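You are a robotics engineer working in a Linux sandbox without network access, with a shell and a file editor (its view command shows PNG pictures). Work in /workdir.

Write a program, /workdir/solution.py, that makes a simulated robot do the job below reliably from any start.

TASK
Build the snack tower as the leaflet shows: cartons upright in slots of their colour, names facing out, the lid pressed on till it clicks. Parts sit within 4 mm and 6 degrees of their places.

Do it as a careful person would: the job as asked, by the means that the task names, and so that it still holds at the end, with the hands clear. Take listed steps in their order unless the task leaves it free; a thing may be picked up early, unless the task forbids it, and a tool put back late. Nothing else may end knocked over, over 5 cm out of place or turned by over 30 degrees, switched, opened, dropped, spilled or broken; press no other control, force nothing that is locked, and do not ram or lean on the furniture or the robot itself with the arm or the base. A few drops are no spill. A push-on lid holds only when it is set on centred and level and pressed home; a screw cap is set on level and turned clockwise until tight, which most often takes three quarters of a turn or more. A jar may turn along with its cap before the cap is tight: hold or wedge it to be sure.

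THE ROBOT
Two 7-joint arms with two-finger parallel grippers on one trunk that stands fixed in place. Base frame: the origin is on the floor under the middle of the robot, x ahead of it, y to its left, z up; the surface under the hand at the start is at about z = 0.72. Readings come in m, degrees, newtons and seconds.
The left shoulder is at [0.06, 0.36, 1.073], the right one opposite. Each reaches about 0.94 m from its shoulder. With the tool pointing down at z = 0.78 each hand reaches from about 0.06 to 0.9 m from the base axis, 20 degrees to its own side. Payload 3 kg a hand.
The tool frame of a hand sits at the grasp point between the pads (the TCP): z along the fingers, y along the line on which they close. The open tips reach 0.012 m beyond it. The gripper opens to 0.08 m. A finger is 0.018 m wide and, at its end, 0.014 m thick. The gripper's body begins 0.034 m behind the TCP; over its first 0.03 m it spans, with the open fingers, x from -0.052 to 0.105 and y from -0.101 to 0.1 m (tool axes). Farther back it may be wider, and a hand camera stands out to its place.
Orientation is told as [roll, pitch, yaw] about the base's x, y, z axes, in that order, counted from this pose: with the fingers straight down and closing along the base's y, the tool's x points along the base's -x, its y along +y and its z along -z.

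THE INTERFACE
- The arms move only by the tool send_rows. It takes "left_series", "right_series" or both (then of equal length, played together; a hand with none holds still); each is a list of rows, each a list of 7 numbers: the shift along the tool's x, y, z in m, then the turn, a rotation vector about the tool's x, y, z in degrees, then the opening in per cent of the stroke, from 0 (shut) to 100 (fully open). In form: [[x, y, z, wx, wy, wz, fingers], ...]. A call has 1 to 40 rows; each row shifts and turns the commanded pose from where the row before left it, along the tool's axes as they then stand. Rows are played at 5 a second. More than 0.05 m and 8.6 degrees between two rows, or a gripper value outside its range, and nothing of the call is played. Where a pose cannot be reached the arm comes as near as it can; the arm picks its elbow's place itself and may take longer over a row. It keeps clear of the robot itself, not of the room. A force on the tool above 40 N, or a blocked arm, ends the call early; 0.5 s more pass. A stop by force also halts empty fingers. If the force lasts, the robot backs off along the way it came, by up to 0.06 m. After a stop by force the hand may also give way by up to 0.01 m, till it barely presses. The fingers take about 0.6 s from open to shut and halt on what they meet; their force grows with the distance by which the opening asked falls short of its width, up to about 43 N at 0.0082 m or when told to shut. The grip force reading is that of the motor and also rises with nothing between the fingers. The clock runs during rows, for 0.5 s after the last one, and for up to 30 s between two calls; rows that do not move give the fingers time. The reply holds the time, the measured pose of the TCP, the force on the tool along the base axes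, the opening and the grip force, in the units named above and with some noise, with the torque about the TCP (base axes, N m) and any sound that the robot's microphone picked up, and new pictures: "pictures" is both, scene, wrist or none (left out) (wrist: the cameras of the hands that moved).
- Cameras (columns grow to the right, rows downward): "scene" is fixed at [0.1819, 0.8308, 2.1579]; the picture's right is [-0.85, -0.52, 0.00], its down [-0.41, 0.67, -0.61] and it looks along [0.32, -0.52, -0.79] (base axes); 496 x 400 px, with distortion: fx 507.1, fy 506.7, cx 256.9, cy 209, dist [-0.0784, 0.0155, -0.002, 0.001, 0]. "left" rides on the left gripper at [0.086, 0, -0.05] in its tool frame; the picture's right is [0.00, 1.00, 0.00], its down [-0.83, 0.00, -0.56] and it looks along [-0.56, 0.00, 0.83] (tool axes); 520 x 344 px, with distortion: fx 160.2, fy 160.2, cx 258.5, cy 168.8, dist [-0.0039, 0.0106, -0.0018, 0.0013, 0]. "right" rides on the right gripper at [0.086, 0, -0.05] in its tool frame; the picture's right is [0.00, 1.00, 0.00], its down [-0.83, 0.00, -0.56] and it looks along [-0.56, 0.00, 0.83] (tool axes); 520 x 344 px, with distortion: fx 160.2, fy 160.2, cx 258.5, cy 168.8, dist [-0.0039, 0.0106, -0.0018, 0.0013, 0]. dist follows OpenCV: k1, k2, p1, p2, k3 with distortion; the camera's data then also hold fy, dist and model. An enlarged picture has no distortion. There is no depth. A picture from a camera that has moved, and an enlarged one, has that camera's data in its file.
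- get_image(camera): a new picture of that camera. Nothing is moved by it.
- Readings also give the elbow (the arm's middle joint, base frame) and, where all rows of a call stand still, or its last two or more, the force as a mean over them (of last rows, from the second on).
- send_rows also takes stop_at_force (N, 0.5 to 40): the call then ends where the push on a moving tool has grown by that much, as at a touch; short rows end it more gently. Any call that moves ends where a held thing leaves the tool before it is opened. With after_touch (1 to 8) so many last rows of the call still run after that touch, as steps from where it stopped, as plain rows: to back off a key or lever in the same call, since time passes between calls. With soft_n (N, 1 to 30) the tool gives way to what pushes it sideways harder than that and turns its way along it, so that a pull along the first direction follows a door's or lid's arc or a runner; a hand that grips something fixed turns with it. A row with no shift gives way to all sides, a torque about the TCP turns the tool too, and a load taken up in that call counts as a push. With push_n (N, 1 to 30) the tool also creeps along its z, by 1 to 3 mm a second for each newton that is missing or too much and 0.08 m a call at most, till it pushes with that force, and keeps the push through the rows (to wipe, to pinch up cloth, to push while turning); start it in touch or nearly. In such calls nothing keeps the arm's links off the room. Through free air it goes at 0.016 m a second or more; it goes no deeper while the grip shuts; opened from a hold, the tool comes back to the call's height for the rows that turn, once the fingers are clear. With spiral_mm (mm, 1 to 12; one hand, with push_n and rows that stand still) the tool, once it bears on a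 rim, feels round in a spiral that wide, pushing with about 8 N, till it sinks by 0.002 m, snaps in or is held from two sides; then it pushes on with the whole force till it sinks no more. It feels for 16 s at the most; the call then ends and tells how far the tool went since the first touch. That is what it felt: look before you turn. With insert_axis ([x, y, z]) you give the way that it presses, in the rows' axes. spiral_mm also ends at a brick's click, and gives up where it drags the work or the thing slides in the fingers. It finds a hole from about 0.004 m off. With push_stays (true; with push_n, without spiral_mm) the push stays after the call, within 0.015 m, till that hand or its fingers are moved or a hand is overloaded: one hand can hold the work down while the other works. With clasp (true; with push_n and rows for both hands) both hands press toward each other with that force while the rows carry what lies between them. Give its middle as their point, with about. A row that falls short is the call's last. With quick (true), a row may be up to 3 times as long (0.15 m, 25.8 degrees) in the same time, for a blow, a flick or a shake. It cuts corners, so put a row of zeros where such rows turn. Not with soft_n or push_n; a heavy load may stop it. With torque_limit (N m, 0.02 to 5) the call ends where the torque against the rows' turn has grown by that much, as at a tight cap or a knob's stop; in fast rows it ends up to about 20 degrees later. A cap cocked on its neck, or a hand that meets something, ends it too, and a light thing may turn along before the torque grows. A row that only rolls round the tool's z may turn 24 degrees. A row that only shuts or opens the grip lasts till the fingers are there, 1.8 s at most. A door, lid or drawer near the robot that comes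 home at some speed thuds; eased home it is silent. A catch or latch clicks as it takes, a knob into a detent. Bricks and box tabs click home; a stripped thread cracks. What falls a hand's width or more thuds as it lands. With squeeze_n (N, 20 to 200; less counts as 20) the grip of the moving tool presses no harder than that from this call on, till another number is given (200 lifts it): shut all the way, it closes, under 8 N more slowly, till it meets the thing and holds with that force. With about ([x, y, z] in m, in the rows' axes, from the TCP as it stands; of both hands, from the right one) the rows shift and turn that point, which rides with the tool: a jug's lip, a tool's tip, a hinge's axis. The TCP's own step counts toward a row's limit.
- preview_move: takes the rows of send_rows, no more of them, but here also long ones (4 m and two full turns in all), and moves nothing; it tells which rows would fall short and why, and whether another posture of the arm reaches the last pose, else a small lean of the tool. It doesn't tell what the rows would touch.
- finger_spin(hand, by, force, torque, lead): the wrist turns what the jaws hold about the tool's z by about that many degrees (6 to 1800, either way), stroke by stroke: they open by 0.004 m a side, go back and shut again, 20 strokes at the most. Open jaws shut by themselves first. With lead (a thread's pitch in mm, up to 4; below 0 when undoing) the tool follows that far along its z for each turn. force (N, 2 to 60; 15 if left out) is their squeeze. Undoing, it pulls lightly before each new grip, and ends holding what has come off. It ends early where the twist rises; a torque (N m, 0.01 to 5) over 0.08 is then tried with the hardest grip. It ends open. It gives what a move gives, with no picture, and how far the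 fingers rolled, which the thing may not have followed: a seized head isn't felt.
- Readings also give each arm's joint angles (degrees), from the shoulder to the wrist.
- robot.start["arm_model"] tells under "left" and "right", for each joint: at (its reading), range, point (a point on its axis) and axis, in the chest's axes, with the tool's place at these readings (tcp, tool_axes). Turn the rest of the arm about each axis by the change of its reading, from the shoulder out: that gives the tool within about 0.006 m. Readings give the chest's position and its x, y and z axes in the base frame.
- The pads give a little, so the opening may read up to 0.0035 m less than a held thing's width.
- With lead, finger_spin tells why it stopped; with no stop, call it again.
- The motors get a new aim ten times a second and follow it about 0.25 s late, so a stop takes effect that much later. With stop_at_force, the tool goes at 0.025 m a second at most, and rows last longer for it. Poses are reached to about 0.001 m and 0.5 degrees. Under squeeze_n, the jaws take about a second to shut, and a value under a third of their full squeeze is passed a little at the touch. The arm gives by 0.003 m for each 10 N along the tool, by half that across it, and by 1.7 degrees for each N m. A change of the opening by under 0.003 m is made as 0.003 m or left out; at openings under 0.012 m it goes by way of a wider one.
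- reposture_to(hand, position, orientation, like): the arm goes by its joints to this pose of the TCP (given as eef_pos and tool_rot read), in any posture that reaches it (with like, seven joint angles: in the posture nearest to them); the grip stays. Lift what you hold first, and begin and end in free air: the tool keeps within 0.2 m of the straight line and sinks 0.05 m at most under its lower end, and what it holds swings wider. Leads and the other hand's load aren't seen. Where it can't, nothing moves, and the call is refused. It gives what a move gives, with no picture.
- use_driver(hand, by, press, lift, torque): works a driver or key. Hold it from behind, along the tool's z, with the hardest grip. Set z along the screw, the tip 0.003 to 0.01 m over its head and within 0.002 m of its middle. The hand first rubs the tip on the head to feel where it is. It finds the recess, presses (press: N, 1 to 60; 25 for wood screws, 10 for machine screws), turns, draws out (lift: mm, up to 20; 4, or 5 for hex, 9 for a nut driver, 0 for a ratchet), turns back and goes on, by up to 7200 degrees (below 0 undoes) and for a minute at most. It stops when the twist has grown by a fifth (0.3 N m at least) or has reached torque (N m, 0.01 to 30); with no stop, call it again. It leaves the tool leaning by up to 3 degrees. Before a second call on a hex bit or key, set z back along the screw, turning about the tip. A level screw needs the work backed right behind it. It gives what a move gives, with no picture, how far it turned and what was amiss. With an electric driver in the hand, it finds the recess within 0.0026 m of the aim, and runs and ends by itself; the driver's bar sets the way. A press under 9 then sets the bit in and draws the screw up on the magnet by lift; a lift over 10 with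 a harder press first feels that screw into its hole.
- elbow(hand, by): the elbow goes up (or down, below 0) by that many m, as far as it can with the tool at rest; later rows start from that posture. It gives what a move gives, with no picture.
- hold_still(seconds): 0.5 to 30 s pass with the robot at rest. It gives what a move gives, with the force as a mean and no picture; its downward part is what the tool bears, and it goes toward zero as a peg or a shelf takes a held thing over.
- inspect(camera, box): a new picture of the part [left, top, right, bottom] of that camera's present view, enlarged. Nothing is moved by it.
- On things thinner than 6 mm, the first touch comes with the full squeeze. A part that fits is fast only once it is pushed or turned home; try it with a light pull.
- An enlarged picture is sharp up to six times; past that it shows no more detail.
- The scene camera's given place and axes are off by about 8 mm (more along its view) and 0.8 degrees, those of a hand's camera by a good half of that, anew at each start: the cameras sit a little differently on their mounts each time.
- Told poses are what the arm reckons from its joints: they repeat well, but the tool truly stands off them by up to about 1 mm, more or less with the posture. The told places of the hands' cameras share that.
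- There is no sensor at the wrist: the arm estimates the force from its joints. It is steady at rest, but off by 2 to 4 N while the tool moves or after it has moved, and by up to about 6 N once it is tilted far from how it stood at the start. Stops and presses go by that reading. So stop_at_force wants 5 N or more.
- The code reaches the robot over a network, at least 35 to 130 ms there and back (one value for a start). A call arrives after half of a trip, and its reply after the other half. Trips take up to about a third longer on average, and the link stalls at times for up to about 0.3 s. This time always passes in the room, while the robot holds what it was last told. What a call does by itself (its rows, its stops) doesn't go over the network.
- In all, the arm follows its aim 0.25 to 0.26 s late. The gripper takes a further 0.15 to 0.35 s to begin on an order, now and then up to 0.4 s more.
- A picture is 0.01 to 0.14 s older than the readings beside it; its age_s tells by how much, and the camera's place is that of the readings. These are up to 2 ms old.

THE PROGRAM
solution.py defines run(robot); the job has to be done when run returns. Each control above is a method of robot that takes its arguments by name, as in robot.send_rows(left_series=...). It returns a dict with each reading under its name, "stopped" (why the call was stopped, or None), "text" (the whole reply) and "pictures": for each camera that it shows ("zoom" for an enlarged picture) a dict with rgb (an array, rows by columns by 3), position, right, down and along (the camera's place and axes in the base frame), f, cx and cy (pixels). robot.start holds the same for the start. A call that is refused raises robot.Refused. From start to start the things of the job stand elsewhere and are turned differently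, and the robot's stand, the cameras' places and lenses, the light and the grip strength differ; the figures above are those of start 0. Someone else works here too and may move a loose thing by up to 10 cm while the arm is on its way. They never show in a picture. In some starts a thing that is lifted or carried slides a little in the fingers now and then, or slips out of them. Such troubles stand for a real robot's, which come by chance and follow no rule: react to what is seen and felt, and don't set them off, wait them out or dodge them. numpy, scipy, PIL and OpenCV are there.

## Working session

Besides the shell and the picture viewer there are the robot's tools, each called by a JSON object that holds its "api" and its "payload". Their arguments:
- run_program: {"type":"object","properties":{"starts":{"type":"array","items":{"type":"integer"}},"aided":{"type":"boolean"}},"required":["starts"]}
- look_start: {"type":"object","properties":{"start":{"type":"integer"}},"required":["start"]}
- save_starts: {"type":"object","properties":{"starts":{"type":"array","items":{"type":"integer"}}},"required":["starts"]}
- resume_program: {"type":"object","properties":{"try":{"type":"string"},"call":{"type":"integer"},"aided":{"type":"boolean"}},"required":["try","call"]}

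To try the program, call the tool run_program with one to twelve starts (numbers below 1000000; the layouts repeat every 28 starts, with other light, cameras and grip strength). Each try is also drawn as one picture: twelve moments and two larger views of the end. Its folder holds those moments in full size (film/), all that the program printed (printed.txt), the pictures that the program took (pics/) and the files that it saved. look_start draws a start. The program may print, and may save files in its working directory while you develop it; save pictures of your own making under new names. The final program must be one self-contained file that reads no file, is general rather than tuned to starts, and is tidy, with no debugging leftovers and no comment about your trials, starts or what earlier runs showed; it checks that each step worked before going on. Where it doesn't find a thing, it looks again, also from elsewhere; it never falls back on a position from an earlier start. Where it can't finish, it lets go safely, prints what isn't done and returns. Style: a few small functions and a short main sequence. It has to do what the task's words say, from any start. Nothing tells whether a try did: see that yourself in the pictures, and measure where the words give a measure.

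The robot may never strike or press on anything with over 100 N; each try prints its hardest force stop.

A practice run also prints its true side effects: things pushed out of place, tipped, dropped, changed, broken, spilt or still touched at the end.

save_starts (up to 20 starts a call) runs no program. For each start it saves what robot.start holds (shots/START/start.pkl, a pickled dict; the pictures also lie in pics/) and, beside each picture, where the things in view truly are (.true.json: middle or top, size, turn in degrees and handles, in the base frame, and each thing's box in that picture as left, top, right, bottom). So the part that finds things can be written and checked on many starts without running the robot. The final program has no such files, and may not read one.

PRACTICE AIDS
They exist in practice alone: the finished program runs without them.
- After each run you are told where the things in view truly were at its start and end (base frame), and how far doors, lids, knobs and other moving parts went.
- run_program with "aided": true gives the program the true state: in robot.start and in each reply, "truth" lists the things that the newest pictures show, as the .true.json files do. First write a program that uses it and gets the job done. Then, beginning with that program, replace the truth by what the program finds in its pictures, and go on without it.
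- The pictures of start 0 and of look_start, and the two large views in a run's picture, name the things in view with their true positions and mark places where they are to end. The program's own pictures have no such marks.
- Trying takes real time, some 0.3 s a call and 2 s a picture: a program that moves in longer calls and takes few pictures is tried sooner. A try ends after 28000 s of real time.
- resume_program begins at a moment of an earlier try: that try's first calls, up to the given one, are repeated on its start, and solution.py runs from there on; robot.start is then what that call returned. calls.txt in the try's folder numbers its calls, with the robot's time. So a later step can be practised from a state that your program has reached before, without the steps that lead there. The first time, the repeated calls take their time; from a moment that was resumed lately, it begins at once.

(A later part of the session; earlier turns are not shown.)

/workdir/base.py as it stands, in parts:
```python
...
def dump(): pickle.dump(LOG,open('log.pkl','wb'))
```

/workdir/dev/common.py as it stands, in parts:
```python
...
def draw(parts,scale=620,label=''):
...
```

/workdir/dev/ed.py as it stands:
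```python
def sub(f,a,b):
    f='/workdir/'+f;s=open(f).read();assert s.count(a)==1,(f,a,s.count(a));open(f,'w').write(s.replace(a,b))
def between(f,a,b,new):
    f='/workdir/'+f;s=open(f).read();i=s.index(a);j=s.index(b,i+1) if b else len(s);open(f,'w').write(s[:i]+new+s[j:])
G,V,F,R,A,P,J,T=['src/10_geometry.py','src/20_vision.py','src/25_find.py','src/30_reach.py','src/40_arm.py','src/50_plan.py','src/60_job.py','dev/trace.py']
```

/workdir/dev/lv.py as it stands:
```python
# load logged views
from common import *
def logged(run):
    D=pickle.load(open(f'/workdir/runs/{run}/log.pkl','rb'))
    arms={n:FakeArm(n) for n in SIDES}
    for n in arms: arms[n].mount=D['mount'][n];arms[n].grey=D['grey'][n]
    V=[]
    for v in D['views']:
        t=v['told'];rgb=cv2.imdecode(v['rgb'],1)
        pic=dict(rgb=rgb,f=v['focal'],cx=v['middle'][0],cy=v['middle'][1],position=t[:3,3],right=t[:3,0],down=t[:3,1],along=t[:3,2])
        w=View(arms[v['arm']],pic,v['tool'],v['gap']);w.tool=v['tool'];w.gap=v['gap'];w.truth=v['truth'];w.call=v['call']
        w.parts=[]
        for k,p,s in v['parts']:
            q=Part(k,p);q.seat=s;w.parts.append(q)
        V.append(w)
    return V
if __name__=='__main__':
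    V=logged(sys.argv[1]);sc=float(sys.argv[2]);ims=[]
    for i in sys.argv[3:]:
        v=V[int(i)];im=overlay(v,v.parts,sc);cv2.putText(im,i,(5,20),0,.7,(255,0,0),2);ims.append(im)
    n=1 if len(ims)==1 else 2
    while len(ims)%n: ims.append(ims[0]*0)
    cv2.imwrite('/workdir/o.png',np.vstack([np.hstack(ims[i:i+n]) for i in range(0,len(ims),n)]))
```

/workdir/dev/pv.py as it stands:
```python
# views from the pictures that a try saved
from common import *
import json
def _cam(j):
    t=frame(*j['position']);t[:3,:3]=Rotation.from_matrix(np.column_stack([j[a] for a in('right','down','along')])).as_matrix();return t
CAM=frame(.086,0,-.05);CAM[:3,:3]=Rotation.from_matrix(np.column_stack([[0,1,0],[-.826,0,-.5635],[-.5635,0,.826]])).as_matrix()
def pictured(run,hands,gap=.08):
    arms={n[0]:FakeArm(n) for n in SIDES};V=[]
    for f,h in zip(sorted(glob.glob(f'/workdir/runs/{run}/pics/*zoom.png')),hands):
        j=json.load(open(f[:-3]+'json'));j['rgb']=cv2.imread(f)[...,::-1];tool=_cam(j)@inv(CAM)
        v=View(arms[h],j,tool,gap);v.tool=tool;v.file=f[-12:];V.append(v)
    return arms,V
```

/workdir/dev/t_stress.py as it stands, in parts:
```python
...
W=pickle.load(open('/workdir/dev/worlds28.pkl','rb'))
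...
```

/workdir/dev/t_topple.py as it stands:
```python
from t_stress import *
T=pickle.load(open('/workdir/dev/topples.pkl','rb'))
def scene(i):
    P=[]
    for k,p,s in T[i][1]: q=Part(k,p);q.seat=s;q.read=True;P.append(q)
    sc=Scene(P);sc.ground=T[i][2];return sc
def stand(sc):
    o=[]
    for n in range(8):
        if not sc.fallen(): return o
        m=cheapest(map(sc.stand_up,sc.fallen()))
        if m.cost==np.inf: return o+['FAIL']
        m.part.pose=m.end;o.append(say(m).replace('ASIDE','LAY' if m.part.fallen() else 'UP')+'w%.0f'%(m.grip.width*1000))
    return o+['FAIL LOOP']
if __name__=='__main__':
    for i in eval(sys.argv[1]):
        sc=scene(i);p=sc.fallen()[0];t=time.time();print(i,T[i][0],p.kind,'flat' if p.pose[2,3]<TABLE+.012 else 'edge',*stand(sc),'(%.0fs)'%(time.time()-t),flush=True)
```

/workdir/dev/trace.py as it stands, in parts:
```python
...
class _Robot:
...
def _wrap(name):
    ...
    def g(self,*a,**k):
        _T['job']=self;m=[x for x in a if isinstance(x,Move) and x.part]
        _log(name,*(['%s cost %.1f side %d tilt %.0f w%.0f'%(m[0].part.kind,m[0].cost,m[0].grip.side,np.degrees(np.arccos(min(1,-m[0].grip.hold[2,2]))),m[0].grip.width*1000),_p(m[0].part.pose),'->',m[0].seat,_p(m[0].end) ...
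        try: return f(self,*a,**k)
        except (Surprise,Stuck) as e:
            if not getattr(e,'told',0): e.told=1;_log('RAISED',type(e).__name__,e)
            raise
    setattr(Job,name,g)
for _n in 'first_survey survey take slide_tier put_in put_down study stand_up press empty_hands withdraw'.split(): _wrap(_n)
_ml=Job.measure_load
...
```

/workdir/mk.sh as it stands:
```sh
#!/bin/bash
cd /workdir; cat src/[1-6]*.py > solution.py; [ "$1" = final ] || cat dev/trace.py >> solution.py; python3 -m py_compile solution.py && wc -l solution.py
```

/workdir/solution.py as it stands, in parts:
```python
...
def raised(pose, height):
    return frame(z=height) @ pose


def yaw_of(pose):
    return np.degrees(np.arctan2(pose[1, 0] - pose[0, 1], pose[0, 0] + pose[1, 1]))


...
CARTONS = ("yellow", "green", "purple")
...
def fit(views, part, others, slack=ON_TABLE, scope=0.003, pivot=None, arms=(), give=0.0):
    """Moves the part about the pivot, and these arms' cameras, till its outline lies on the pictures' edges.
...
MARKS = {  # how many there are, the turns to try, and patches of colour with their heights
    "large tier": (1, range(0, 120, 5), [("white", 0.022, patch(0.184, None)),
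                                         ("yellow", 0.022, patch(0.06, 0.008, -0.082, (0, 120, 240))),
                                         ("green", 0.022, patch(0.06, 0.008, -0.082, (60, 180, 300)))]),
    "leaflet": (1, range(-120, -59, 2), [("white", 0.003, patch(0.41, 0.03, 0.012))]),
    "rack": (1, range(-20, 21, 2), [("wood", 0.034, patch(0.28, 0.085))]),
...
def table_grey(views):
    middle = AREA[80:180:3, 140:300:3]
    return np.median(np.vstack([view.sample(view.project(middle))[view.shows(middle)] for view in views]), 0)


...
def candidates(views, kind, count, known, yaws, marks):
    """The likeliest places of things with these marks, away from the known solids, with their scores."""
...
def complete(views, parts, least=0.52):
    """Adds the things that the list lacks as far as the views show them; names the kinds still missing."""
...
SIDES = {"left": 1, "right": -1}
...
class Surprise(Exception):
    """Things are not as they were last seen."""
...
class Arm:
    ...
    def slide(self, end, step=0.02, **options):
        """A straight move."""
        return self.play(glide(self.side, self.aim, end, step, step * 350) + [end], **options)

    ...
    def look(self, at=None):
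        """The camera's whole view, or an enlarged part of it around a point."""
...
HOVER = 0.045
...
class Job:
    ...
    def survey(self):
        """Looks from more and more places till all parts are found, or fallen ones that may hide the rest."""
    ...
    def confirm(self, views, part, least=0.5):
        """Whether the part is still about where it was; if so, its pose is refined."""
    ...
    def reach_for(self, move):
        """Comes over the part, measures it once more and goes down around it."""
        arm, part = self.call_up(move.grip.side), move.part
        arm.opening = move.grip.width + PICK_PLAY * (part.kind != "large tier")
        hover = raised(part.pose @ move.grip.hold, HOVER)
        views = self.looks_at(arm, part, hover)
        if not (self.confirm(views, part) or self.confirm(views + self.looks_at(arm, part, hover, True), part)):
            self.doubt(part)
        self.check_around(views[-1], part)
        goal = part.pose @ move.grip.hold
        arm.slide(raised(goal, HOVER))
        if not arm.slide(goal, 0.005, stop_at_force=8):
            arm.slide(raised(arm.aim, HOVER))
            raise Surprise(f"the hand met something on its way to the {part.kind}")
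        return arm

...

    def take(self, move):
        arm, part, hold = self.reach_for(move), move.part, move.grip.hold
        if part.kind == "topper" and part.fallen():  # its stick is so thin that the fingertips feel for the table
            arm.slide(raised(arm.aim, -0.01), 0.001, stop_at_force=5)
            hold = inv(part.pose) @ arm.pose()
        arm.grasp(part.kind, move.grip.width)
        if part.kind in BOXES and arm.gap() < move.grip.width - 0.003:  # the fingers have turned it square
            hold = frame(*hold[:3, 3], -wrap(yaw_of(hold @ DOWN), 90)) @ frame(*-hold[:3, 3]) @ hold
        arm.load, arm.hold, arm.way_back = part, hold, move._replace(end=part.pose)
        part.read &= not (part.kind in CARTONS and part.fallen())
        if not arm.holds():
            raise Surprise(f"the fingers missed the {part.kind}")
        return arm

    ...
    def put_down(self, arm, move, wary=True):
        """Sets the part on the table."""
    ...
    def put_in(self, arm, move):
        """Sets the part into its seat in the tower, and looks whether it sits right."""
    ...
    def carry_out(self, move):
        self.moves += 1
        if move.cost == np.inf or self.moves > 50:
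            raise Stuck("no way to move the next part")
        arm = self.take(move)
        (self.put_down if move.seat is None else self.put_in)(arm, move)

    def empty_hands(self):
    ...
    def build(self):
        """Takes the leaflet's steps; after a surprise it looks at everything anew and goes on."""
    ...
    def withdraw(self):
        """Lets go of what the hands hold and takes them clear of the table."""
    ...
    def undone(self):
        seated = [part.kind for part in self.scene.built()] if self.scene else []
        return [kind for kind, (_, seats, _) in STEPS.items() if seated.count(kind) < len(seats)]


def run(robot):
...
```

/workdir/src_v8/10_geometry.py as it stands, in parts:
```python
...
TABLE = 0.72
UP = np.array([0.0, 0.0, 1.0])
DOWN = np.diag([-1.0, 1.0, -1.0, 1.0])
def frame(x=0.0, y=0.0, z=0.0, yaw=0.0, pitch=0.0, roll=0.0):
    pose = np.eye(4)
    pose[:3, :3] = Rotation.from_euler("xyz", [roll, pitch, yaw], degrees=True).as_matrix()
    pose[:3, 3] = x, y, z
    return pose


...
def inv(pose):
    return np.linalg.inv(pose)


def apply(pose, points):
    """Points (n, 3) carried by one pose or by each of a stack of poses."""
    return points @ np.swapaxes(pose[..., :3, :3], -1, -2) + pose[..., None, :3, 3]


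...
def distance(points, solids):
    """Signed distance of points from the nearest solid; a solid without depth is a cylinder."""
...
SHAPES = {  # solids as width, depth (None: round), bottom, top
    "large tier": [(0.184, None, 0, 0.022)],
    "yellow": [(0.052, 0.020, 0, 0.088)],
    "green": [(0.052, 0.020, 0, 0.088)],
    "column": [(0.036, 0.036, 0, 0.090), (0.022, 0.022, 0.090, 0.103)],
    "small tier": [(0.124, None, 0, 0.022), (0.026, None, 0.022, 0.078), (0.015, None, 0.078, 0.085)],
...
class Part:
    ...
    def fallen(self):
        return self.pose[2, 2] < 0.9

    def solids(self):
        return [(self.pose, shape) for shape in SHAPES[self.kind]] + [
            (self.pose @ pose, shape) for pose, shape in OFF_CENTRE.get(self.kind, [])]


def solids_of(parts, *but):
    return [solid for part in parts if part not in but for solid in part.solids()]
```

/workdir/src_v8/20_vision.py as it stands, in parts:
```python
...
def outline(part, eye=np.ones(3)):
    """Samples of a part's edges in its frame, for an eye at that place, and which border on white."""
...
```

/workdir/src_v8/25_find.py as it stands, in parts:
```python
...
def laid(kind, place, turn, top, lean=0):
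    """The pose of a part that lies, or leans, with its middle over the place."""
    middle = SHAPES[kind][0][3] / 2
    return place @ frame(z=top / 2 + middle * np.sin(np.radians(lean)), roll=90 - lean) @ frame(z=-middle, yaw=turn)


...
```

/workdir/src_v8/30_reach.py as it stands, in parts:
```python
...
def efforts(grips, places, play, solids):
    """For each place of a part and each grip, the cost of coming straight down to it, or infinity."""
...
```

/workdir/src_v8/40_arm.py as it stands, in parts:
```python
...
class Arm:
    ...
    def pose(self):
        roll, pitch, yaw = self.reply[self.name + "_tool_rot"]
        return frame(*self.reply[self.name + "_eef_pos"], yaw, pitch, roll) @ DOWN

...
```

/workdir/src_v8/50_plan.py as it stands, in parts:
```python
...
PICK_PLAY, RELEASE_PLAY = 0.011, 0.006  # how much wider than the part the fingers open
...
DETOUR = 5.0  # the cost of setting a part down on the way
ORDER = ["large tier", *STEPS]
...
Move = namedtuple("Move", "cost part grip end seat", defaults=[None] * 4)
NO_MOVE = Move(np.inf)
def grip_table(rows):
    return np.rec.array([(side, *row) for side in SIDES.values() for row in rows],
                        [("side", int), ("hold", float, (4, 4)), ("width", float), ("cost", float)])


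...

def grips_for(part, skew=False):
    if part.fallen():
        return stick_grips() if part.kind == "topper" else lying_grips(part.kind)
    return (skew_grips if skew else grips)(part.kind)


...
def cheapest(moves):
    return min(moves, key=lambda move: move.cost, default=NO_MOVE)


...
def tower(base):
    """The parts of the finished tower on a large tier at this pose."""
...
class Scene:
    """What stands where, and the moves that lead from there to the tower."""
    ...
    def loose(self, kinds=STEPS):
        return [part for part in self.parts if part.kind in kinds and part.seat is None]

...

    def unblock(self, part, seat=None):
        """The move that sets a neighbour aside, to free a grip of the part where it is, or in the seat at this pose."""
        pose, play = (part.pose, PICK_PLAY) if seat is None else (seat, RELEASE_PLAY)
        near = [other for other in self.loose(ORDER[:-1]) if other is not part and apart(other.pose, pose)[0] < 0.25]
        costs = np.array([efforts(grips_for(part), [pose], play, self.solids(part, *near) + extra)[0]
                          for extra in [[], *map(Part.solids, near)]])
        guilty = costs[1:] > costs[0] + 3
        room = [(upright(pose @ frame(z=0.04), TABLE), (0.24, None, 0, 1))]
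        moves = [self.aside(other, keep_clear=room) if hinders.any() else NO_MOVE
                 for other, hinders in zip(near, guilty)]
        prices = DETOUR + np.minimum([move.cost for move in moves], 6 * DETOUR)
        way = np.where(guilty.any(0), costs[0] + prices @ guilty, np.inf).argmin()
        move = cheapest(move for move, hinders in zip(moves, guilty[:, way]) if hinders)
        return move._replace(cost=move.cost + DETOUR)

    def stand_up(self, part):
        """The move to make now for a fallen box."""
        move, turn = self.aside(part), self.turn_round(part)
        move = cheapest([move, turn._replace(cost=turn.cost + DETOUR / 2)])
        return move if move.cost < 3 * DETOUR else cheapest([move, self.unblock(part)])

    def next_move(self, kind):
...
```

```bash
cd /workdir/dev && export OMP_NUM_THREADS=1; cat > t_draw.py <<'E'
from t_topple import *
ims=[]
for i in map(int,sys.argv[1:]):
    sc=scene(i);im=draw(sc.parts,430,label=str(i));p=sc.fallen()[0];c=apply(p.pose,np.array([[0,0,.04]]))[0]
    cv2.circle(im,(int((.37-c[1])*430),int((1.05-c[0])*430)),26,(255,150,0),1);ims.append(im)
    print(i,p.kind,c[:2].round(3),'pick %.1f'%efforts(grips_for(p),[p.pose],PICK_PLAY,sc.solids(p)).min(),'no loose %.1f'%efforts(grips_for(p),[p.pose],PICK_PLAY,sc.solids(*sc.loose(ORDER[:-1]))).min(),
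      'no topper %.1f'%efforts(grips_for(p),[p.pose],PICK_PLAY,sc.solids(*sc.loose())).min(),'free %.1f'%efforts(grips_for(p),[p.pose],PICK_PLAY,sc.solids(*sc.parts)).min())
while len(ims)%4: ims.append(ims[0]*0)
cv2.imwrite('/workdir/o.png',np.vstack([np.hstack(ims[i:i+4]) for i in range(0,len(ims),4)]))
E
python3 t_draw.py $(grep FAIL /tmp/t_base.txt | cut -d' ' -f1); cat grip_test.py | head -50
```

```text
24 purple [ 0.682 -0.439] pick inf no loose inf no topper 2.6 free 0.3
30 purple [ 0.671 -0.317] pick inf no loose inf no topper inf free 0.3
110 purple [ 0.547 -0.236] pick inf no loose inf no topper 1.9 free 1.6
112 purple [ 0.575 -0.311] pick inf no loose inf no topper 61.6 free 0.3
132 yellow [ 0.591 -0.086] pick inf no loose 1.5 no topper 1.5 free 1.5
19 green [0.876 0.085] pick inf no loose inf no topper inf free inf
65 green [0.932 0.084] pick inf no loose inf no topper inf free inf
71 yellow [0.889 0.122] pick inf no loose inf no topper inf free inf
85 purple [ 0.767 -0.489] pick inf no loose inf no topper inf free 0.3
107 purple [ 0.576 -0.311] pick inf no loose inf no topper inf free 1.8
125 purple [ 0.65  -0.464] pick inf no loose inf no topper inf free 1.8
137 purple [ 0.523 -0.327] pick inf no loose inf no topper 1.7 free 1.0
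183 purple [ 0.747 -0.496] pick inf no loose inf no topper inf free 1.5
199 column [0.629 0.003] pick inf no loose inf no topper inf free 0.3
209 purple [ 0.591 -0.045] pick inf no loose inf no topper inf free 1.5
213 green [0.849 0.048] pick inf no loose inf no topper inf free inf
225 purple [ 0.728 -0.481] pick inf no loose inf no topper inf free 1.5
def _run(robot):
    job=Job(robot);job.first_survey();sc=job.scene;done=[]
    for kinds,wide,short,opt in PLAN:
        ms=[]
        for p in sc.loose(kinds):
            if p not in done:
                g=grips(p.kind);g=g[(g.width>.03)==wide];c=efforts(g,[p.pose],PICK_PLAY,sc.solids(p))[0];ms.append(Move(c.min(),p,g[c.argmin()],p.pose))
        m=cheapest(ms)
        if m.cost==np.inf: print('none');continue
        done.append(m.part);arm=job.reach_for(m);s='%s w%.0f'%(m.part.kind,m.grip.width*1000);n=arm.name
        for d in short:
            arm.fingers(m.grip.width-d/1000,**opt);r=arm.reply;s+='\n   -%.1f:'%d
            for i in range(4):
                s+=' %.1f/%.1f%s%s'%(r[n+'_finger_gap']*1000,r[n+'_grasp_force'],'!' if r['stopped'] else '',r.get('heard') or '');r=robot.hold_still(seconds=[.5,1,4,.5][i])
        print(s);arm.fingers(m.grip.width+PICK_PLAY);arm.slide(raised(arm.aim,HOVER))
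    job.withdraw()
S=dict(squeeze_n=20);YG=('yellow','green')
PLAN=[(YG,True,[4.5],S),(YG,True,[3],S),(YG,True,[2],S),(YG,False,[4.5],S),(YG,False,[2.5],S),(YG,False,[1.5],S),(['purple'],True,[4.5],S),(['purple'],True,[2],S),(['purple'],False,[4.5],S),(['purple'],False,[2],S)]
```

View /workdir/o.png

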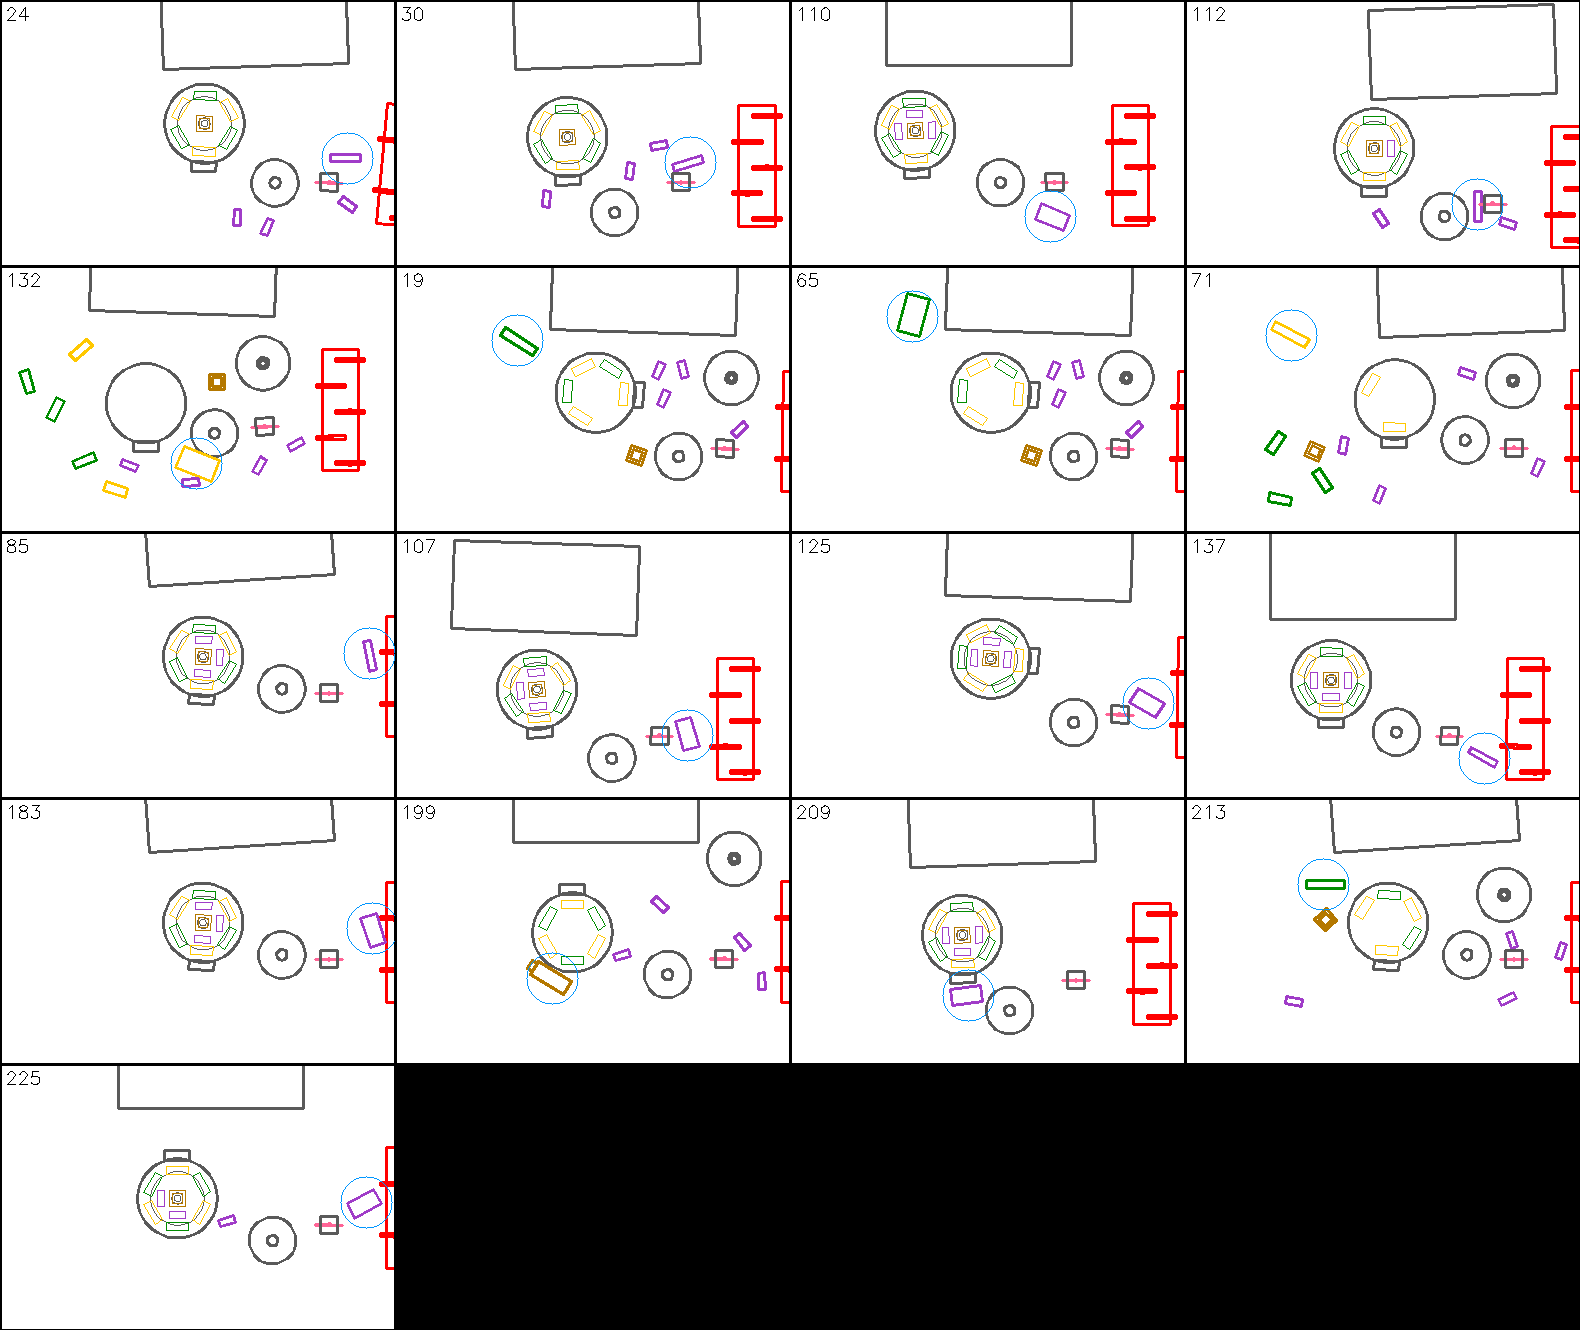

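```bash
cd /workdir/dev && export OMP_NUM_THREADS=1; python3 - <<'E'
from ed import *
sub(P,'''def grips_for(part, skew=False):''','''def presses(part):
    """Ways to set the shut fingertips on a lying box."""
    height = SHAPES[part.kind][0][3]
    spots = apply(part.pose, np.outer((0.012, height / 2, height - 0.012), UP))
    return grip_table([(inv(part.pose) @ frame(x, y, 2 * z - TABLE, yaw, tilt)
                        @ frame(x=-0.009 * np.sign(tilt), z=0.012) @ DOWN, 0.0, (tilt / 25) ** 2)
                       for (x, y, z), yaw, tilt in product(spots, range(0, 360, 15), range(-50, 51, 10))])


def grips_for(part, skew=False):''')
sub(P,'''    def unblock(self, part, seat=None):''','''    def drag(self, part):
        """The move that draws a lying box over the table, under the fingertips, to where it can be gripped."""
        if abs(part.pose[2, 2]) > 0.1:
            return NO_MOVE
        ways, solids, rim = presses(part), self.solids(part), outline(part)[0][:, 0]
        start = efforts(ways, [part.pose], 0, solids)[0]
        easiest, moves = np.argsort(start)[:40], []
        for heading in range(0, 360, 15):
            path = np.array([frame(*far * frame(yaw=heading)[:3, 0]) @ part.pose for far in np.arange(7) * 0.02])
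            gaps = distance(apply(path, rim), solids_of(self.parts, part)).min(1)
            inside = [cv2.pointPolygonTest(self.ground, tuple(pose[:2, 3]), True) for pose in path]
            free = (gaps >= min(gaps[0], 0.004)) & (np.array(inside) >= min(inside[0], -0.03))
            path = path[np.logical_and.accumulate(free)]
            costs = np.maximum.accumulate(efforts(ways[easiest], path, 0, solids))
            costs += efforts(grips_for(part), path, PICK_PLAY, solids).min(1, keepdims=True)
            moves += [Move(cost.min(), part, ways[easiest[cost.argmin()]], end) for cost, end in zip(costs, path)][1:]
        return cheapest(moves)

    def unblock(self, part, seat=None):''')
sub(P,'''        return move if move.cost < 3 * DETOUR else cheapest([move, self.unblock(part)])
''','''        if move.cost > 3 * DETOUR:
            drag = self.drag(part)
            move = cheapest([move, self.unblock(part), drag._replace(cost=drag.cost + 2 * DETOUR)])
        return move
''')
E
python3 - <<'E'
from t_topple import *
# the scene of start 197
parts=[Part(k,p) for k,p in W[1]];sc=Scene(parts);base=frame(.7325,0,TABLE,-127)
L=[(p.kind,p.pose,None) for p in parts if p.kind in('rack','leaflet','stand','topper','lid')]+[('large tier',base,None)]
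n={}
for p in tower(base)[1:]:
    n[p.kind]=n.get(p.kind,-1)+1
    if p.kind in('yellow','green','column','small tier') or p.kind=='purple' and n['purple']==0: L.append((p.kind,p.pose,n[p.kind]))
L+=[('purple',frame(.673,-.388,TABLE,166),None),('purple',frame(.599,-.347,TABLE,-70),None),('purple',laid('purple',frame(.692,-.115,TABLE,146-90),90,.038),None)]
T.append((197,L,sc.ground));print(len(T)-1);pickle.dump(T,open('topples.pkl','wb'))
E
F=$(grep FAIL /tmp/t_base.txt | cut -d' ' -f1 | tr '\n' ','); python3 t_topple.py "[680,$F]"; python3 t_draw.py 680
```

```text
680
680 197 purple edge p-LAY:r82/10.4w0 p-LAY:r75/3.8w16 p-UP:r45/1.9w16 (5s)
24 14 purple edge p-LAY:r100/10.7w0 p-LAY:r105/3.8w16 p-UP:r45/1.3w16 (9s)
30 13 purple edge p-LAY:r94/11.7w0 p-LAY:r105/4.3w16 p-UP:l45/1.1w16 (9s)
110 26 purple flat p-LAY:r74/11.9w0 p-UP:r45/2.5w38 (7s)
112 20 purple edge p-LAY:l109/12.3w0 p-LAY:l105/5.2w16 p-UP:l45/1.0w16 (12s)
132 9 yellow flat y-LAY:r99/12.6w0 p-UP:l0/5.6w16 y-LAY:l75/9.4w52 y-UP:r45/1.8w52 (6s)
19 3 green edge g-LAY:l103/11.5w0 g-LAY:l85/2.5w20 g-UP:l55/0.1w20 (6s)
65 3 green flat FAIL (2s)
71 17 yellow edge y-LAY:l110/11.5w0 y-LAY:l95/2.7w20 y-UP:l45/0.3w20 (4s)
85 8 purple edge p-LAY:r92/11.6w0 p-LAY:r95/3.8w16 p-UP:r45/1.3w16 (8s)
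107 25 purple flat p-LAY:l56/16.1w0 p-UP:l45/3.1w38 (8s)
125 3 purple flat p-LAY:r124/16.1w0 p-LAY:r105/8.3w38 p-UP:r45/2.4w38 (7s)
137 16 purple edge p-LAY:l85/12.5w0 p-LAY:l75/4.4w16 p-UP:l45/1.2w16 (12s)
183 8 purple flat p-LAY:r68/14.0w0 p-LAY:r85/7.3w38 p-UP:r45/2.6w38 (7s)
199 6 column edge c-LAY:r85/10.5w0 c-UP:l35/0.6w36 (7s)
209 13 purple flat p-LAY:l84/11.6w0 p-LAY:r95/7.5w38 p-UP:l45/2.3w38 (9s)
213 8 green edge g-LAY:l85/12.4w0 g-LAY:l105/5.0w20 g-UP:l55/0.4w20 (6s)
225 6 purple flat p-LAY:r95/68.8w0 p-LAY:r95/7.3w38 p-UP:r45/2.3w38 (5s)
680 purple [ 0.696 -0.118] pick inf no loose inf no topper inf free 0.3
```

```bash
cd /workdir/dev && export OMP_NUM_THREADS=1; python3 - <<'E'
from ed import *
sub(P,'''    """Ways to set the shut fingertips on a lying box."""
    height = SHAPES[part.kind][0][3]
    spots = apply(part.pose, np.outer((0.012, height / 2, height - 0.012), UP))
    return grip_table([(inv(part.pose) @ frame(x, y, 2 * z - TABLE, yaw, tilt)
''','''    """Ways to hold the shut fingertips just over a lying box."""
    height = SHAPES[part.kind][0][3]
    spots = apply(part.pose, np.outer((0.016, height / 2, height - 0.016), UP))
    return grip_table([(inv(part.pose) @ frame(x, y, 2 * z - TABLE + 0.003, yaw, tilt)
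''')
sub(J,'''        arm.opening = move.grip.width + PICK_PLAY * (part.kind != "large tier")
''','''        arm.opening = move.grip.width + PICK_PLAY if move.grip.width else 0
''')
sub(J,'''    def take(self, move):''','''    def drag(self, move):
        """Presses the shut fingertips on a lying box and draws it over the table."""
        arm, part = self.reach_for(move), move.part
        arm.slide(raised(arm.aim, -0.01), 0.001, stop_at_force=5)
        arm.slide(raised(arm.aim, -0.0015))
        start = arm.aim
        arm.slide(frame(*(move.end - part.pose)[:2, 3]) @ start, 0.005, stop_at_force=15)
        part.pose = frame(*(arm.aim - start)[:2, 3]) @ part.pose
        arm.slide(raised(arm.aim, HOVER), 0.01)
        if not self.confirm([arm.look()], part):
            raise Surprise(f"the {part.kind} did not follow")

    def take(self, move):''')
sub(J,'''        arm = self.take(move)
        (self.put_down if move.seat is None else self.put_in)(arm, move)
''','''        if not move.grip.width:
            self.drag(move)
        elif move.seat is None:
            self.put_down(self.take(move), move)
        else:
            self.put_in(self.take(move), move)
''')
sub(T,"'first_survey survey take slide_tier put_in","'first_survey survey take drag slide_tier put_in")
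sub(T,"name in('take','slide_tier')","name in('take','slide_tier','drag')")
E
cat > mkdrag.py <<'E'
# builds a practice program for the end state of try 047_start197
from t_topple import *
from pv import pictured
import subprocess
arms,V=pictured('047_start197','llllrrrr');arms['l'].grey=table_grey(V[:4]);arms['r'].grey=table_grey(V[4:8]);A=list(arms.values())
tier=candidates(V,'large tier',5,[],*MARKS['large tier'][1:])[0][0]
fit(V,tier,[],scope=.012,arms=A);print(fit(V,tier,[],scope=.008,arms=A));parts=[tier];print(complete(V,parts))
L=[(k,p.tolist(),s) for k,p,s in T[680][1] if k not in('rack','leaflet')]+[(p.kind,p.pose.tolist(),None) for p in parts if p.kind in('rack','leaflet')]
S=dict(parts=L,ground=T[680][2].tolist(),mount={a.name:a.mount.tolist() for a in A},grey={a.name:np.array(a.grey).tolist() for a in A})
subprocess.run('/workdir/mk.sh')
open('/workdir/solution.py','a').write(f'''
_S={S!r}
_drag=Job.drag
def _drag2(self,move):
    def at(): return min([t for t in _R[0].truth if 'purple' in t['name']],key=lambda t:t['centre'][2])
    self.arms[1].robot.get_image(camera='scene');a=at();want=(move.end-move.part.pose)[:2,3];g=move.part.pose@move.grip.hold
    try: _drag(self,move)
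    finally:
        b=at();print('drag tilt %.0f yaw %.0f want'%(np.degrees(np.arccos(min(1,-g[2,2]))),yaw_of(g@DOWN)),(want*1000).round(),'got',((np.array(b['centre'])-a['centre'])*1000).round(),'turn',a['yaw'],b['yaw'],'z',b['centre'][2])
Job.drag=_drag2
def _run(robot):
    robot.start=dict(robot.start);robot.start["pictures"]={{n:robot.get_image(camera=n)["pictures"][n] for n in SIDES}}
    job=_T['job']=Job(robot)
    for a in job.arms.values(): a.mount=np.array(_S['mount'][a.name]);a.grey=np.array(_S['grey'][a.name])
    P=[]
    for k,p,s in _S['parts']:
        q=Part(k,np.array(p));q.seat=s;q.read=s is not None or k not in CARTONS;P.append(q)
    sc=job.scene=Scene(P);sc.ground=np.float32(_S['ground']);job.survey();rng=np.random.default_rng({sys.argv[2]})
    for i in range({sys.argv[1]}):
        p=sc.fallen()[0];m=sc.drag(p)
        if i:
            ways=presses(p)
            for _ in range(300):
                d=np.array([.56,.12])+rng.normal(0,.05,2)-p.pose[:2,3];d*=min(1,.08/np.linalg.norm(d));end=frame(*d)@p.pose;w=ways[rng.integers(len(ways),size=1)]
                path=np.array([frame(*d*t)@p.pose for t in(.25,.5,.75,1)])
                if distance(apply(path,outline(p)[0][:,0]),solids_of(sc.parts,p)).min()>.004 and efforts(w,[p.pose,*path],0,sc.solids(p)).max()<6: m=Move(1,p,w[0],end);break
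        try: job.drag(m)
        except Surprise as e: print('  ',e);job.survey()
    if {sys.argv[3]}: job.build()
    job.withdraw();print(job.undone())
''')
E
python3 mkdrag.py 9 0 0; tail -8 ../runs/047_start197/calls.txt
```

```text
376 772.8 s send_rows
377 772.8 s inspect
378 777.8 s send_rows
379 779.3 s elbow
380 780.3 s send_rows
381 780.3 s inspect
382 782.6 s send_rows
383 788.4 s send_rowsTraceback (most recent call last):
  File "/workdir/dev/mkdrag.py", line 6, in <module>
    tier=candidates(V,'large tier',5,[],*MARKS['large tier'][1:])[0][0]
         ~~~~~~~~~~~~~~~~~~~~~~~~~~~~~~~~~~~~~~~~~~~~~~~~~~~~~~~~^^^
TypeError: 'generator' object is not subscriptable
```

{"api": "resume_program", "payload": {"try": "047_start197", "call": 383, "aided": true}}

```text
start 197: the program ran to its end; ended at 932 s after 67 calls; force stops 0; side effects: none; picture: runs/049_start197/film.png
truly, at the start (base frame, m): large round tier middle [0.796, -0.02, 0.731], turned -90.0 degrees; yellow wafer carton middle [0.667, 0.19, 0.764], turned 92.0 degrees; green cracker carton middle [0.838, 0.265, 0.764], turned -73.0 degrees; yellow wafer carton middle [0.784, 0.208, 0.764], turned -120.0 degrees; green cracker carton middle [0.737, 0.132, 0.764], turned 175.0 degrees; yellow wafer carton middle [0.719, 0.256, 0.764], turned -145.0 degrees; green cracker carton middle [0.601, 0.002, 0.764], turned -66.0 degrees; gold square column middle [0.897, 0.137, 0.771], turned 105.0 degrees; small round tier middle [0.827, -0.316, 0.762], turned -85.0 degrees; purple sweet carton middle [0.673, -0.388, 0.755], turned 166.0 degrees; purple sweet carton middle [0.732, -0.173, 0.755], turned 62.0 degrees; purple sweet carton middle [0.647, -0.084,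 0.755], turned -34.0 degrees; purple sweet carton middle [0.599, -0.347, 0.755], turned -70.0 degrees; pink thank-you topper middle [0.676, -0.295, 0.78], turned -90.0 degrees; round lid with gold knob middle [0.629, -0.177, 0.738], turned -89.0 degrees; banknote on a skewer middle [0.652, -0.45, 0.849], turned -90.0 degrees
truly, at the end (base frame, m): large round tier middle [0.725, 0.005, 0.731], turned -127.0 degrees; yellow wafer carton middle [0.724, -0.064, 0.77], turned -7.0 degrees; green cracker carton middle [0.741, 0.065, 0.77], turned 173.0 degrees; yellow wafer carton middle [0.793, 0.025, 0.77], turned 113.0 degrees; green cracker carton middle [0.672, -0.025, 0.77], turned -69.0 degrees; yellow wafer carton middle [0.68, 0.04, 0.77], turned -128.0 degrees; green cracker carton middle [0.784, -0.04, 0.77], turned 52.0 degrees; gold square column middle [0.733, 0.0, 0.777], turned -37.0 degrees; small round tier middle [0.732, 0.0, 0.858], turned 141.0 degrees; purple sweet carton middle [0.673, -0.388, 0.755], turned 166.0 degrees; purple sweet carton middle [0.702, 0.023, 0.857], turned -129.0 degrees; purple sweet carton middle [0.692, -0.115, 0.739], turned 146.0 degrees; purple sweet carton middle [0.599, -0.347, 0.755], turned -70.0 degrees; pink thank-you topper middle [0.676, -0.295, 0.78], turned -90.0 degrees; round lid with gold knob middle [0.629, -0.177, 0.738], turned -89.0 degrees; banknote on a skewer middle [0.592, -0.495, 0.849], turned -90.0 degrees
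Stopped: not found: large tier
Not in place: yellow, green, column, small tier, purple, lid, topper
```

```bash
cd /workdir && cp final_v8.py solution.py; r=$(ls -d runs/*start197 | tail -1); echo $r; grep -E "drag|!call|RAISED|FALLEN|Error" $r/log.txt | sed 's/the force on the tool changed.*got heard/force heard/' | cut -c1-190 | head -60
```

```text
runs/049_start197grep: runs/049_start197/log.txt: No such file or directory
```

```bash
cd /workdir/dev && export OMP_NUM_THREADS=1; sed -i "s/^tier=candidates(V,'large tier',5,\[\],\*MARKS\['large tier'\]\[1:\])\[0\]\[0\]/tier=next(candidates(V,'large tier',5,[],*MARKS['large tier'][1:]))[0]/" mkdrag.py && python3 mkdrag.py 9 0 0 && tail -3 ../solution.py
```

```text
1622 solution.py
0.22707797772065125
['leaflet', 'small tier', 'lid', 'yellow', 'column', 'green', 'purple', 'purple', 'purple']
        except Surprise as e: print('  ',e);job.survey()
    if 0: job.build()
    job.withdraw();print(job.undone())
```

```bash
cd /workdir && cat dev/mkdrag.py && cat dev/mkworlds28.py && wc -l src/*.py
```

```text
# builds a practice program for the end state of try 047_start197
from t_topple import *
from pv import pictured
import subprocess
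arms,V=pictured('047_start197','llllrrrr');arms['l'].grey=table_grey(V[:4]);arms['r'].grey=table_grey(V[4:8]);A=list(arms.values())
tier=next(candidates(V,'large tier',5,[],*MARKS['large tier'][1:]))[0]
fit(V,tier,[],scope=.012,arms=A);print(fit(V,tier,[],scope=.008,arms=A));parts=[tier];print(complete(V,parts))
L=[(k,p.tolist(),s) for k,p,s in T[680][1] if k not in('rack','leaflet')]+[(p.kind,p.pose.tolist(),None) for p in parts if p.kind in('rack','leaflet')]
S=dict(parts=L,ground=T[680][2].tolist(),mount={a.name:a.mount.tolist() for a in A},grey={a.name:np.array(a.grey).tolist() for a in A})
subprocess.run('/workdir/mk.sh')
open('/workdir/solution.py','a').write(f'''
_S={S!r}
_drag=Job.drag
def _drag2(self,move):
    def at(): return min([t for t in _R[0].truth if 'purple' in t['name']],key=lambda t:t['centre'][2])
    self.arms[1].robot.get_image(camera='scene');a=at();want=(move.end-move.part.pose)[:2,3];g=move.part.pose@move.grip.hold
    try: _drag(self,move)
    finally:
        b=at();print('drag tilt %.0f yaw %.0f want'%(np.degrees(np.arccos(min(1,-g[2,2]))),yaw_of(g@DOWN)),(want*1000).round(),'got',((np.array(b['centre'])-a['centre'])*1000).round(),'turn',a['yaw'],b['yaw'],'z',b['centre'][2])
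Job.drag=_drag2
def _run(robot):
    robot.start=dict(robot.start);robot.start["pictures"]={{n:robot.get_image(camera=n)["pictures"][n] for n in SIDES}}
    job=_T['job']=Job(robot)
    for a in job.arms.values(): a.mount=np.array(_S['mount'][a.name]);a.grey=np.array(_S['grey'][a.name])
    P=[]
    for k,p,s in _S['parts']:
        q=Part(k,np.array(p));q.seat=s;q.read=s is not None or k not in CARTONS;P.append(q)
    sc=job.scene=Scene(P);sc.ground=np.float32(_S['ground']);job.survey();rng=np.random.default_rng({sys.argv[2]})
    for i in range({sys.argv[1]}):
        p=sc.fallen()[0];m=sc.drag(p)
        if i:
            ways=presses(p)
            for _ in range(300):
                d=np.array([.56,.12])+rng.normal(0,.05,2)-p.pose[:2,3];d*=min(1,.08/np.linalg.norm(d));end=frame(*d)@p.pose;w=ways[rng.integers(len(ways),size=1)]
                path=np.array([frame(*d*t)@p.pose for t in(.25,.5,.75,1)])
                if distance(apply(path,outline(p)[0][:,0]),solids_of(sc.parts,p)).min()>.004 and efforts(w,[p.pose,*path],0,sc.solids(p)).max()<6: m=Move(1,p,w[0],end);break
        try: job.drag(m)
        except Surprise as e: print('  ',e);job.survey()
    if {sys.argv[3]}: job.build()
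    job.withdraw();print(job.undone())
''')
from lv import *
from pv import pictured
SURE=.68
out={}
for r in sys.argv[2:]:
    if glob.glob(f'/workdir/runs/{r}/log.pkl'): V=logged(r)[:8]
    else:
        arms,V=pictured(r,'llllrrrr');arms['l'].grey=table_grey(V[:4]);arms['r'].grey=table_grey(V[4:8])
    arms=list({id(v.arm):v.arm for v in V}.values())
    for a in arms: a.mount=np.eye(4)
    for tier,s in candidates(V,'large tier',5,[],*MARKS['large tier'][1:]):
        fit(V,tier,[],scope=.012,arms=arms)
        if fit(V,tier,[],scope=.008,arms=arms)>.5: break
        for a in arms: a.mount=np.eye(4)
    parts=[tier];m=complete(V,parts,SURE) and complete(V,parts)
    face_bow(V,tier,solids_of(parts,tier))
    top=[p for p in parts if p.kind=='topper'][0];parts.append(Part('stand',raised(top.pose,-.006)))
    for p in parts:
        if p.kind in CARTONS: read_print(V,p,solids_of(parts))
    n=int(r.split('start')[1])%28;out[n]=[(p.kind,p.pose) for p in parts]
    print(r,n,m,len(parts),tier.pose[:2,3].round(3),round(yaw_of(tier.pose)),flush=True)
pickle.dump(out,open(sys.argv[1],'wb'))
  163 src/10_geometry.py
  188 src/20_vision.py
  216 src/25_find.py
   94 src/30_reach.py
  156 src/40_arm.py
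  285 src/50_plan.py
  429 src/60_job.py
 1531 total
```

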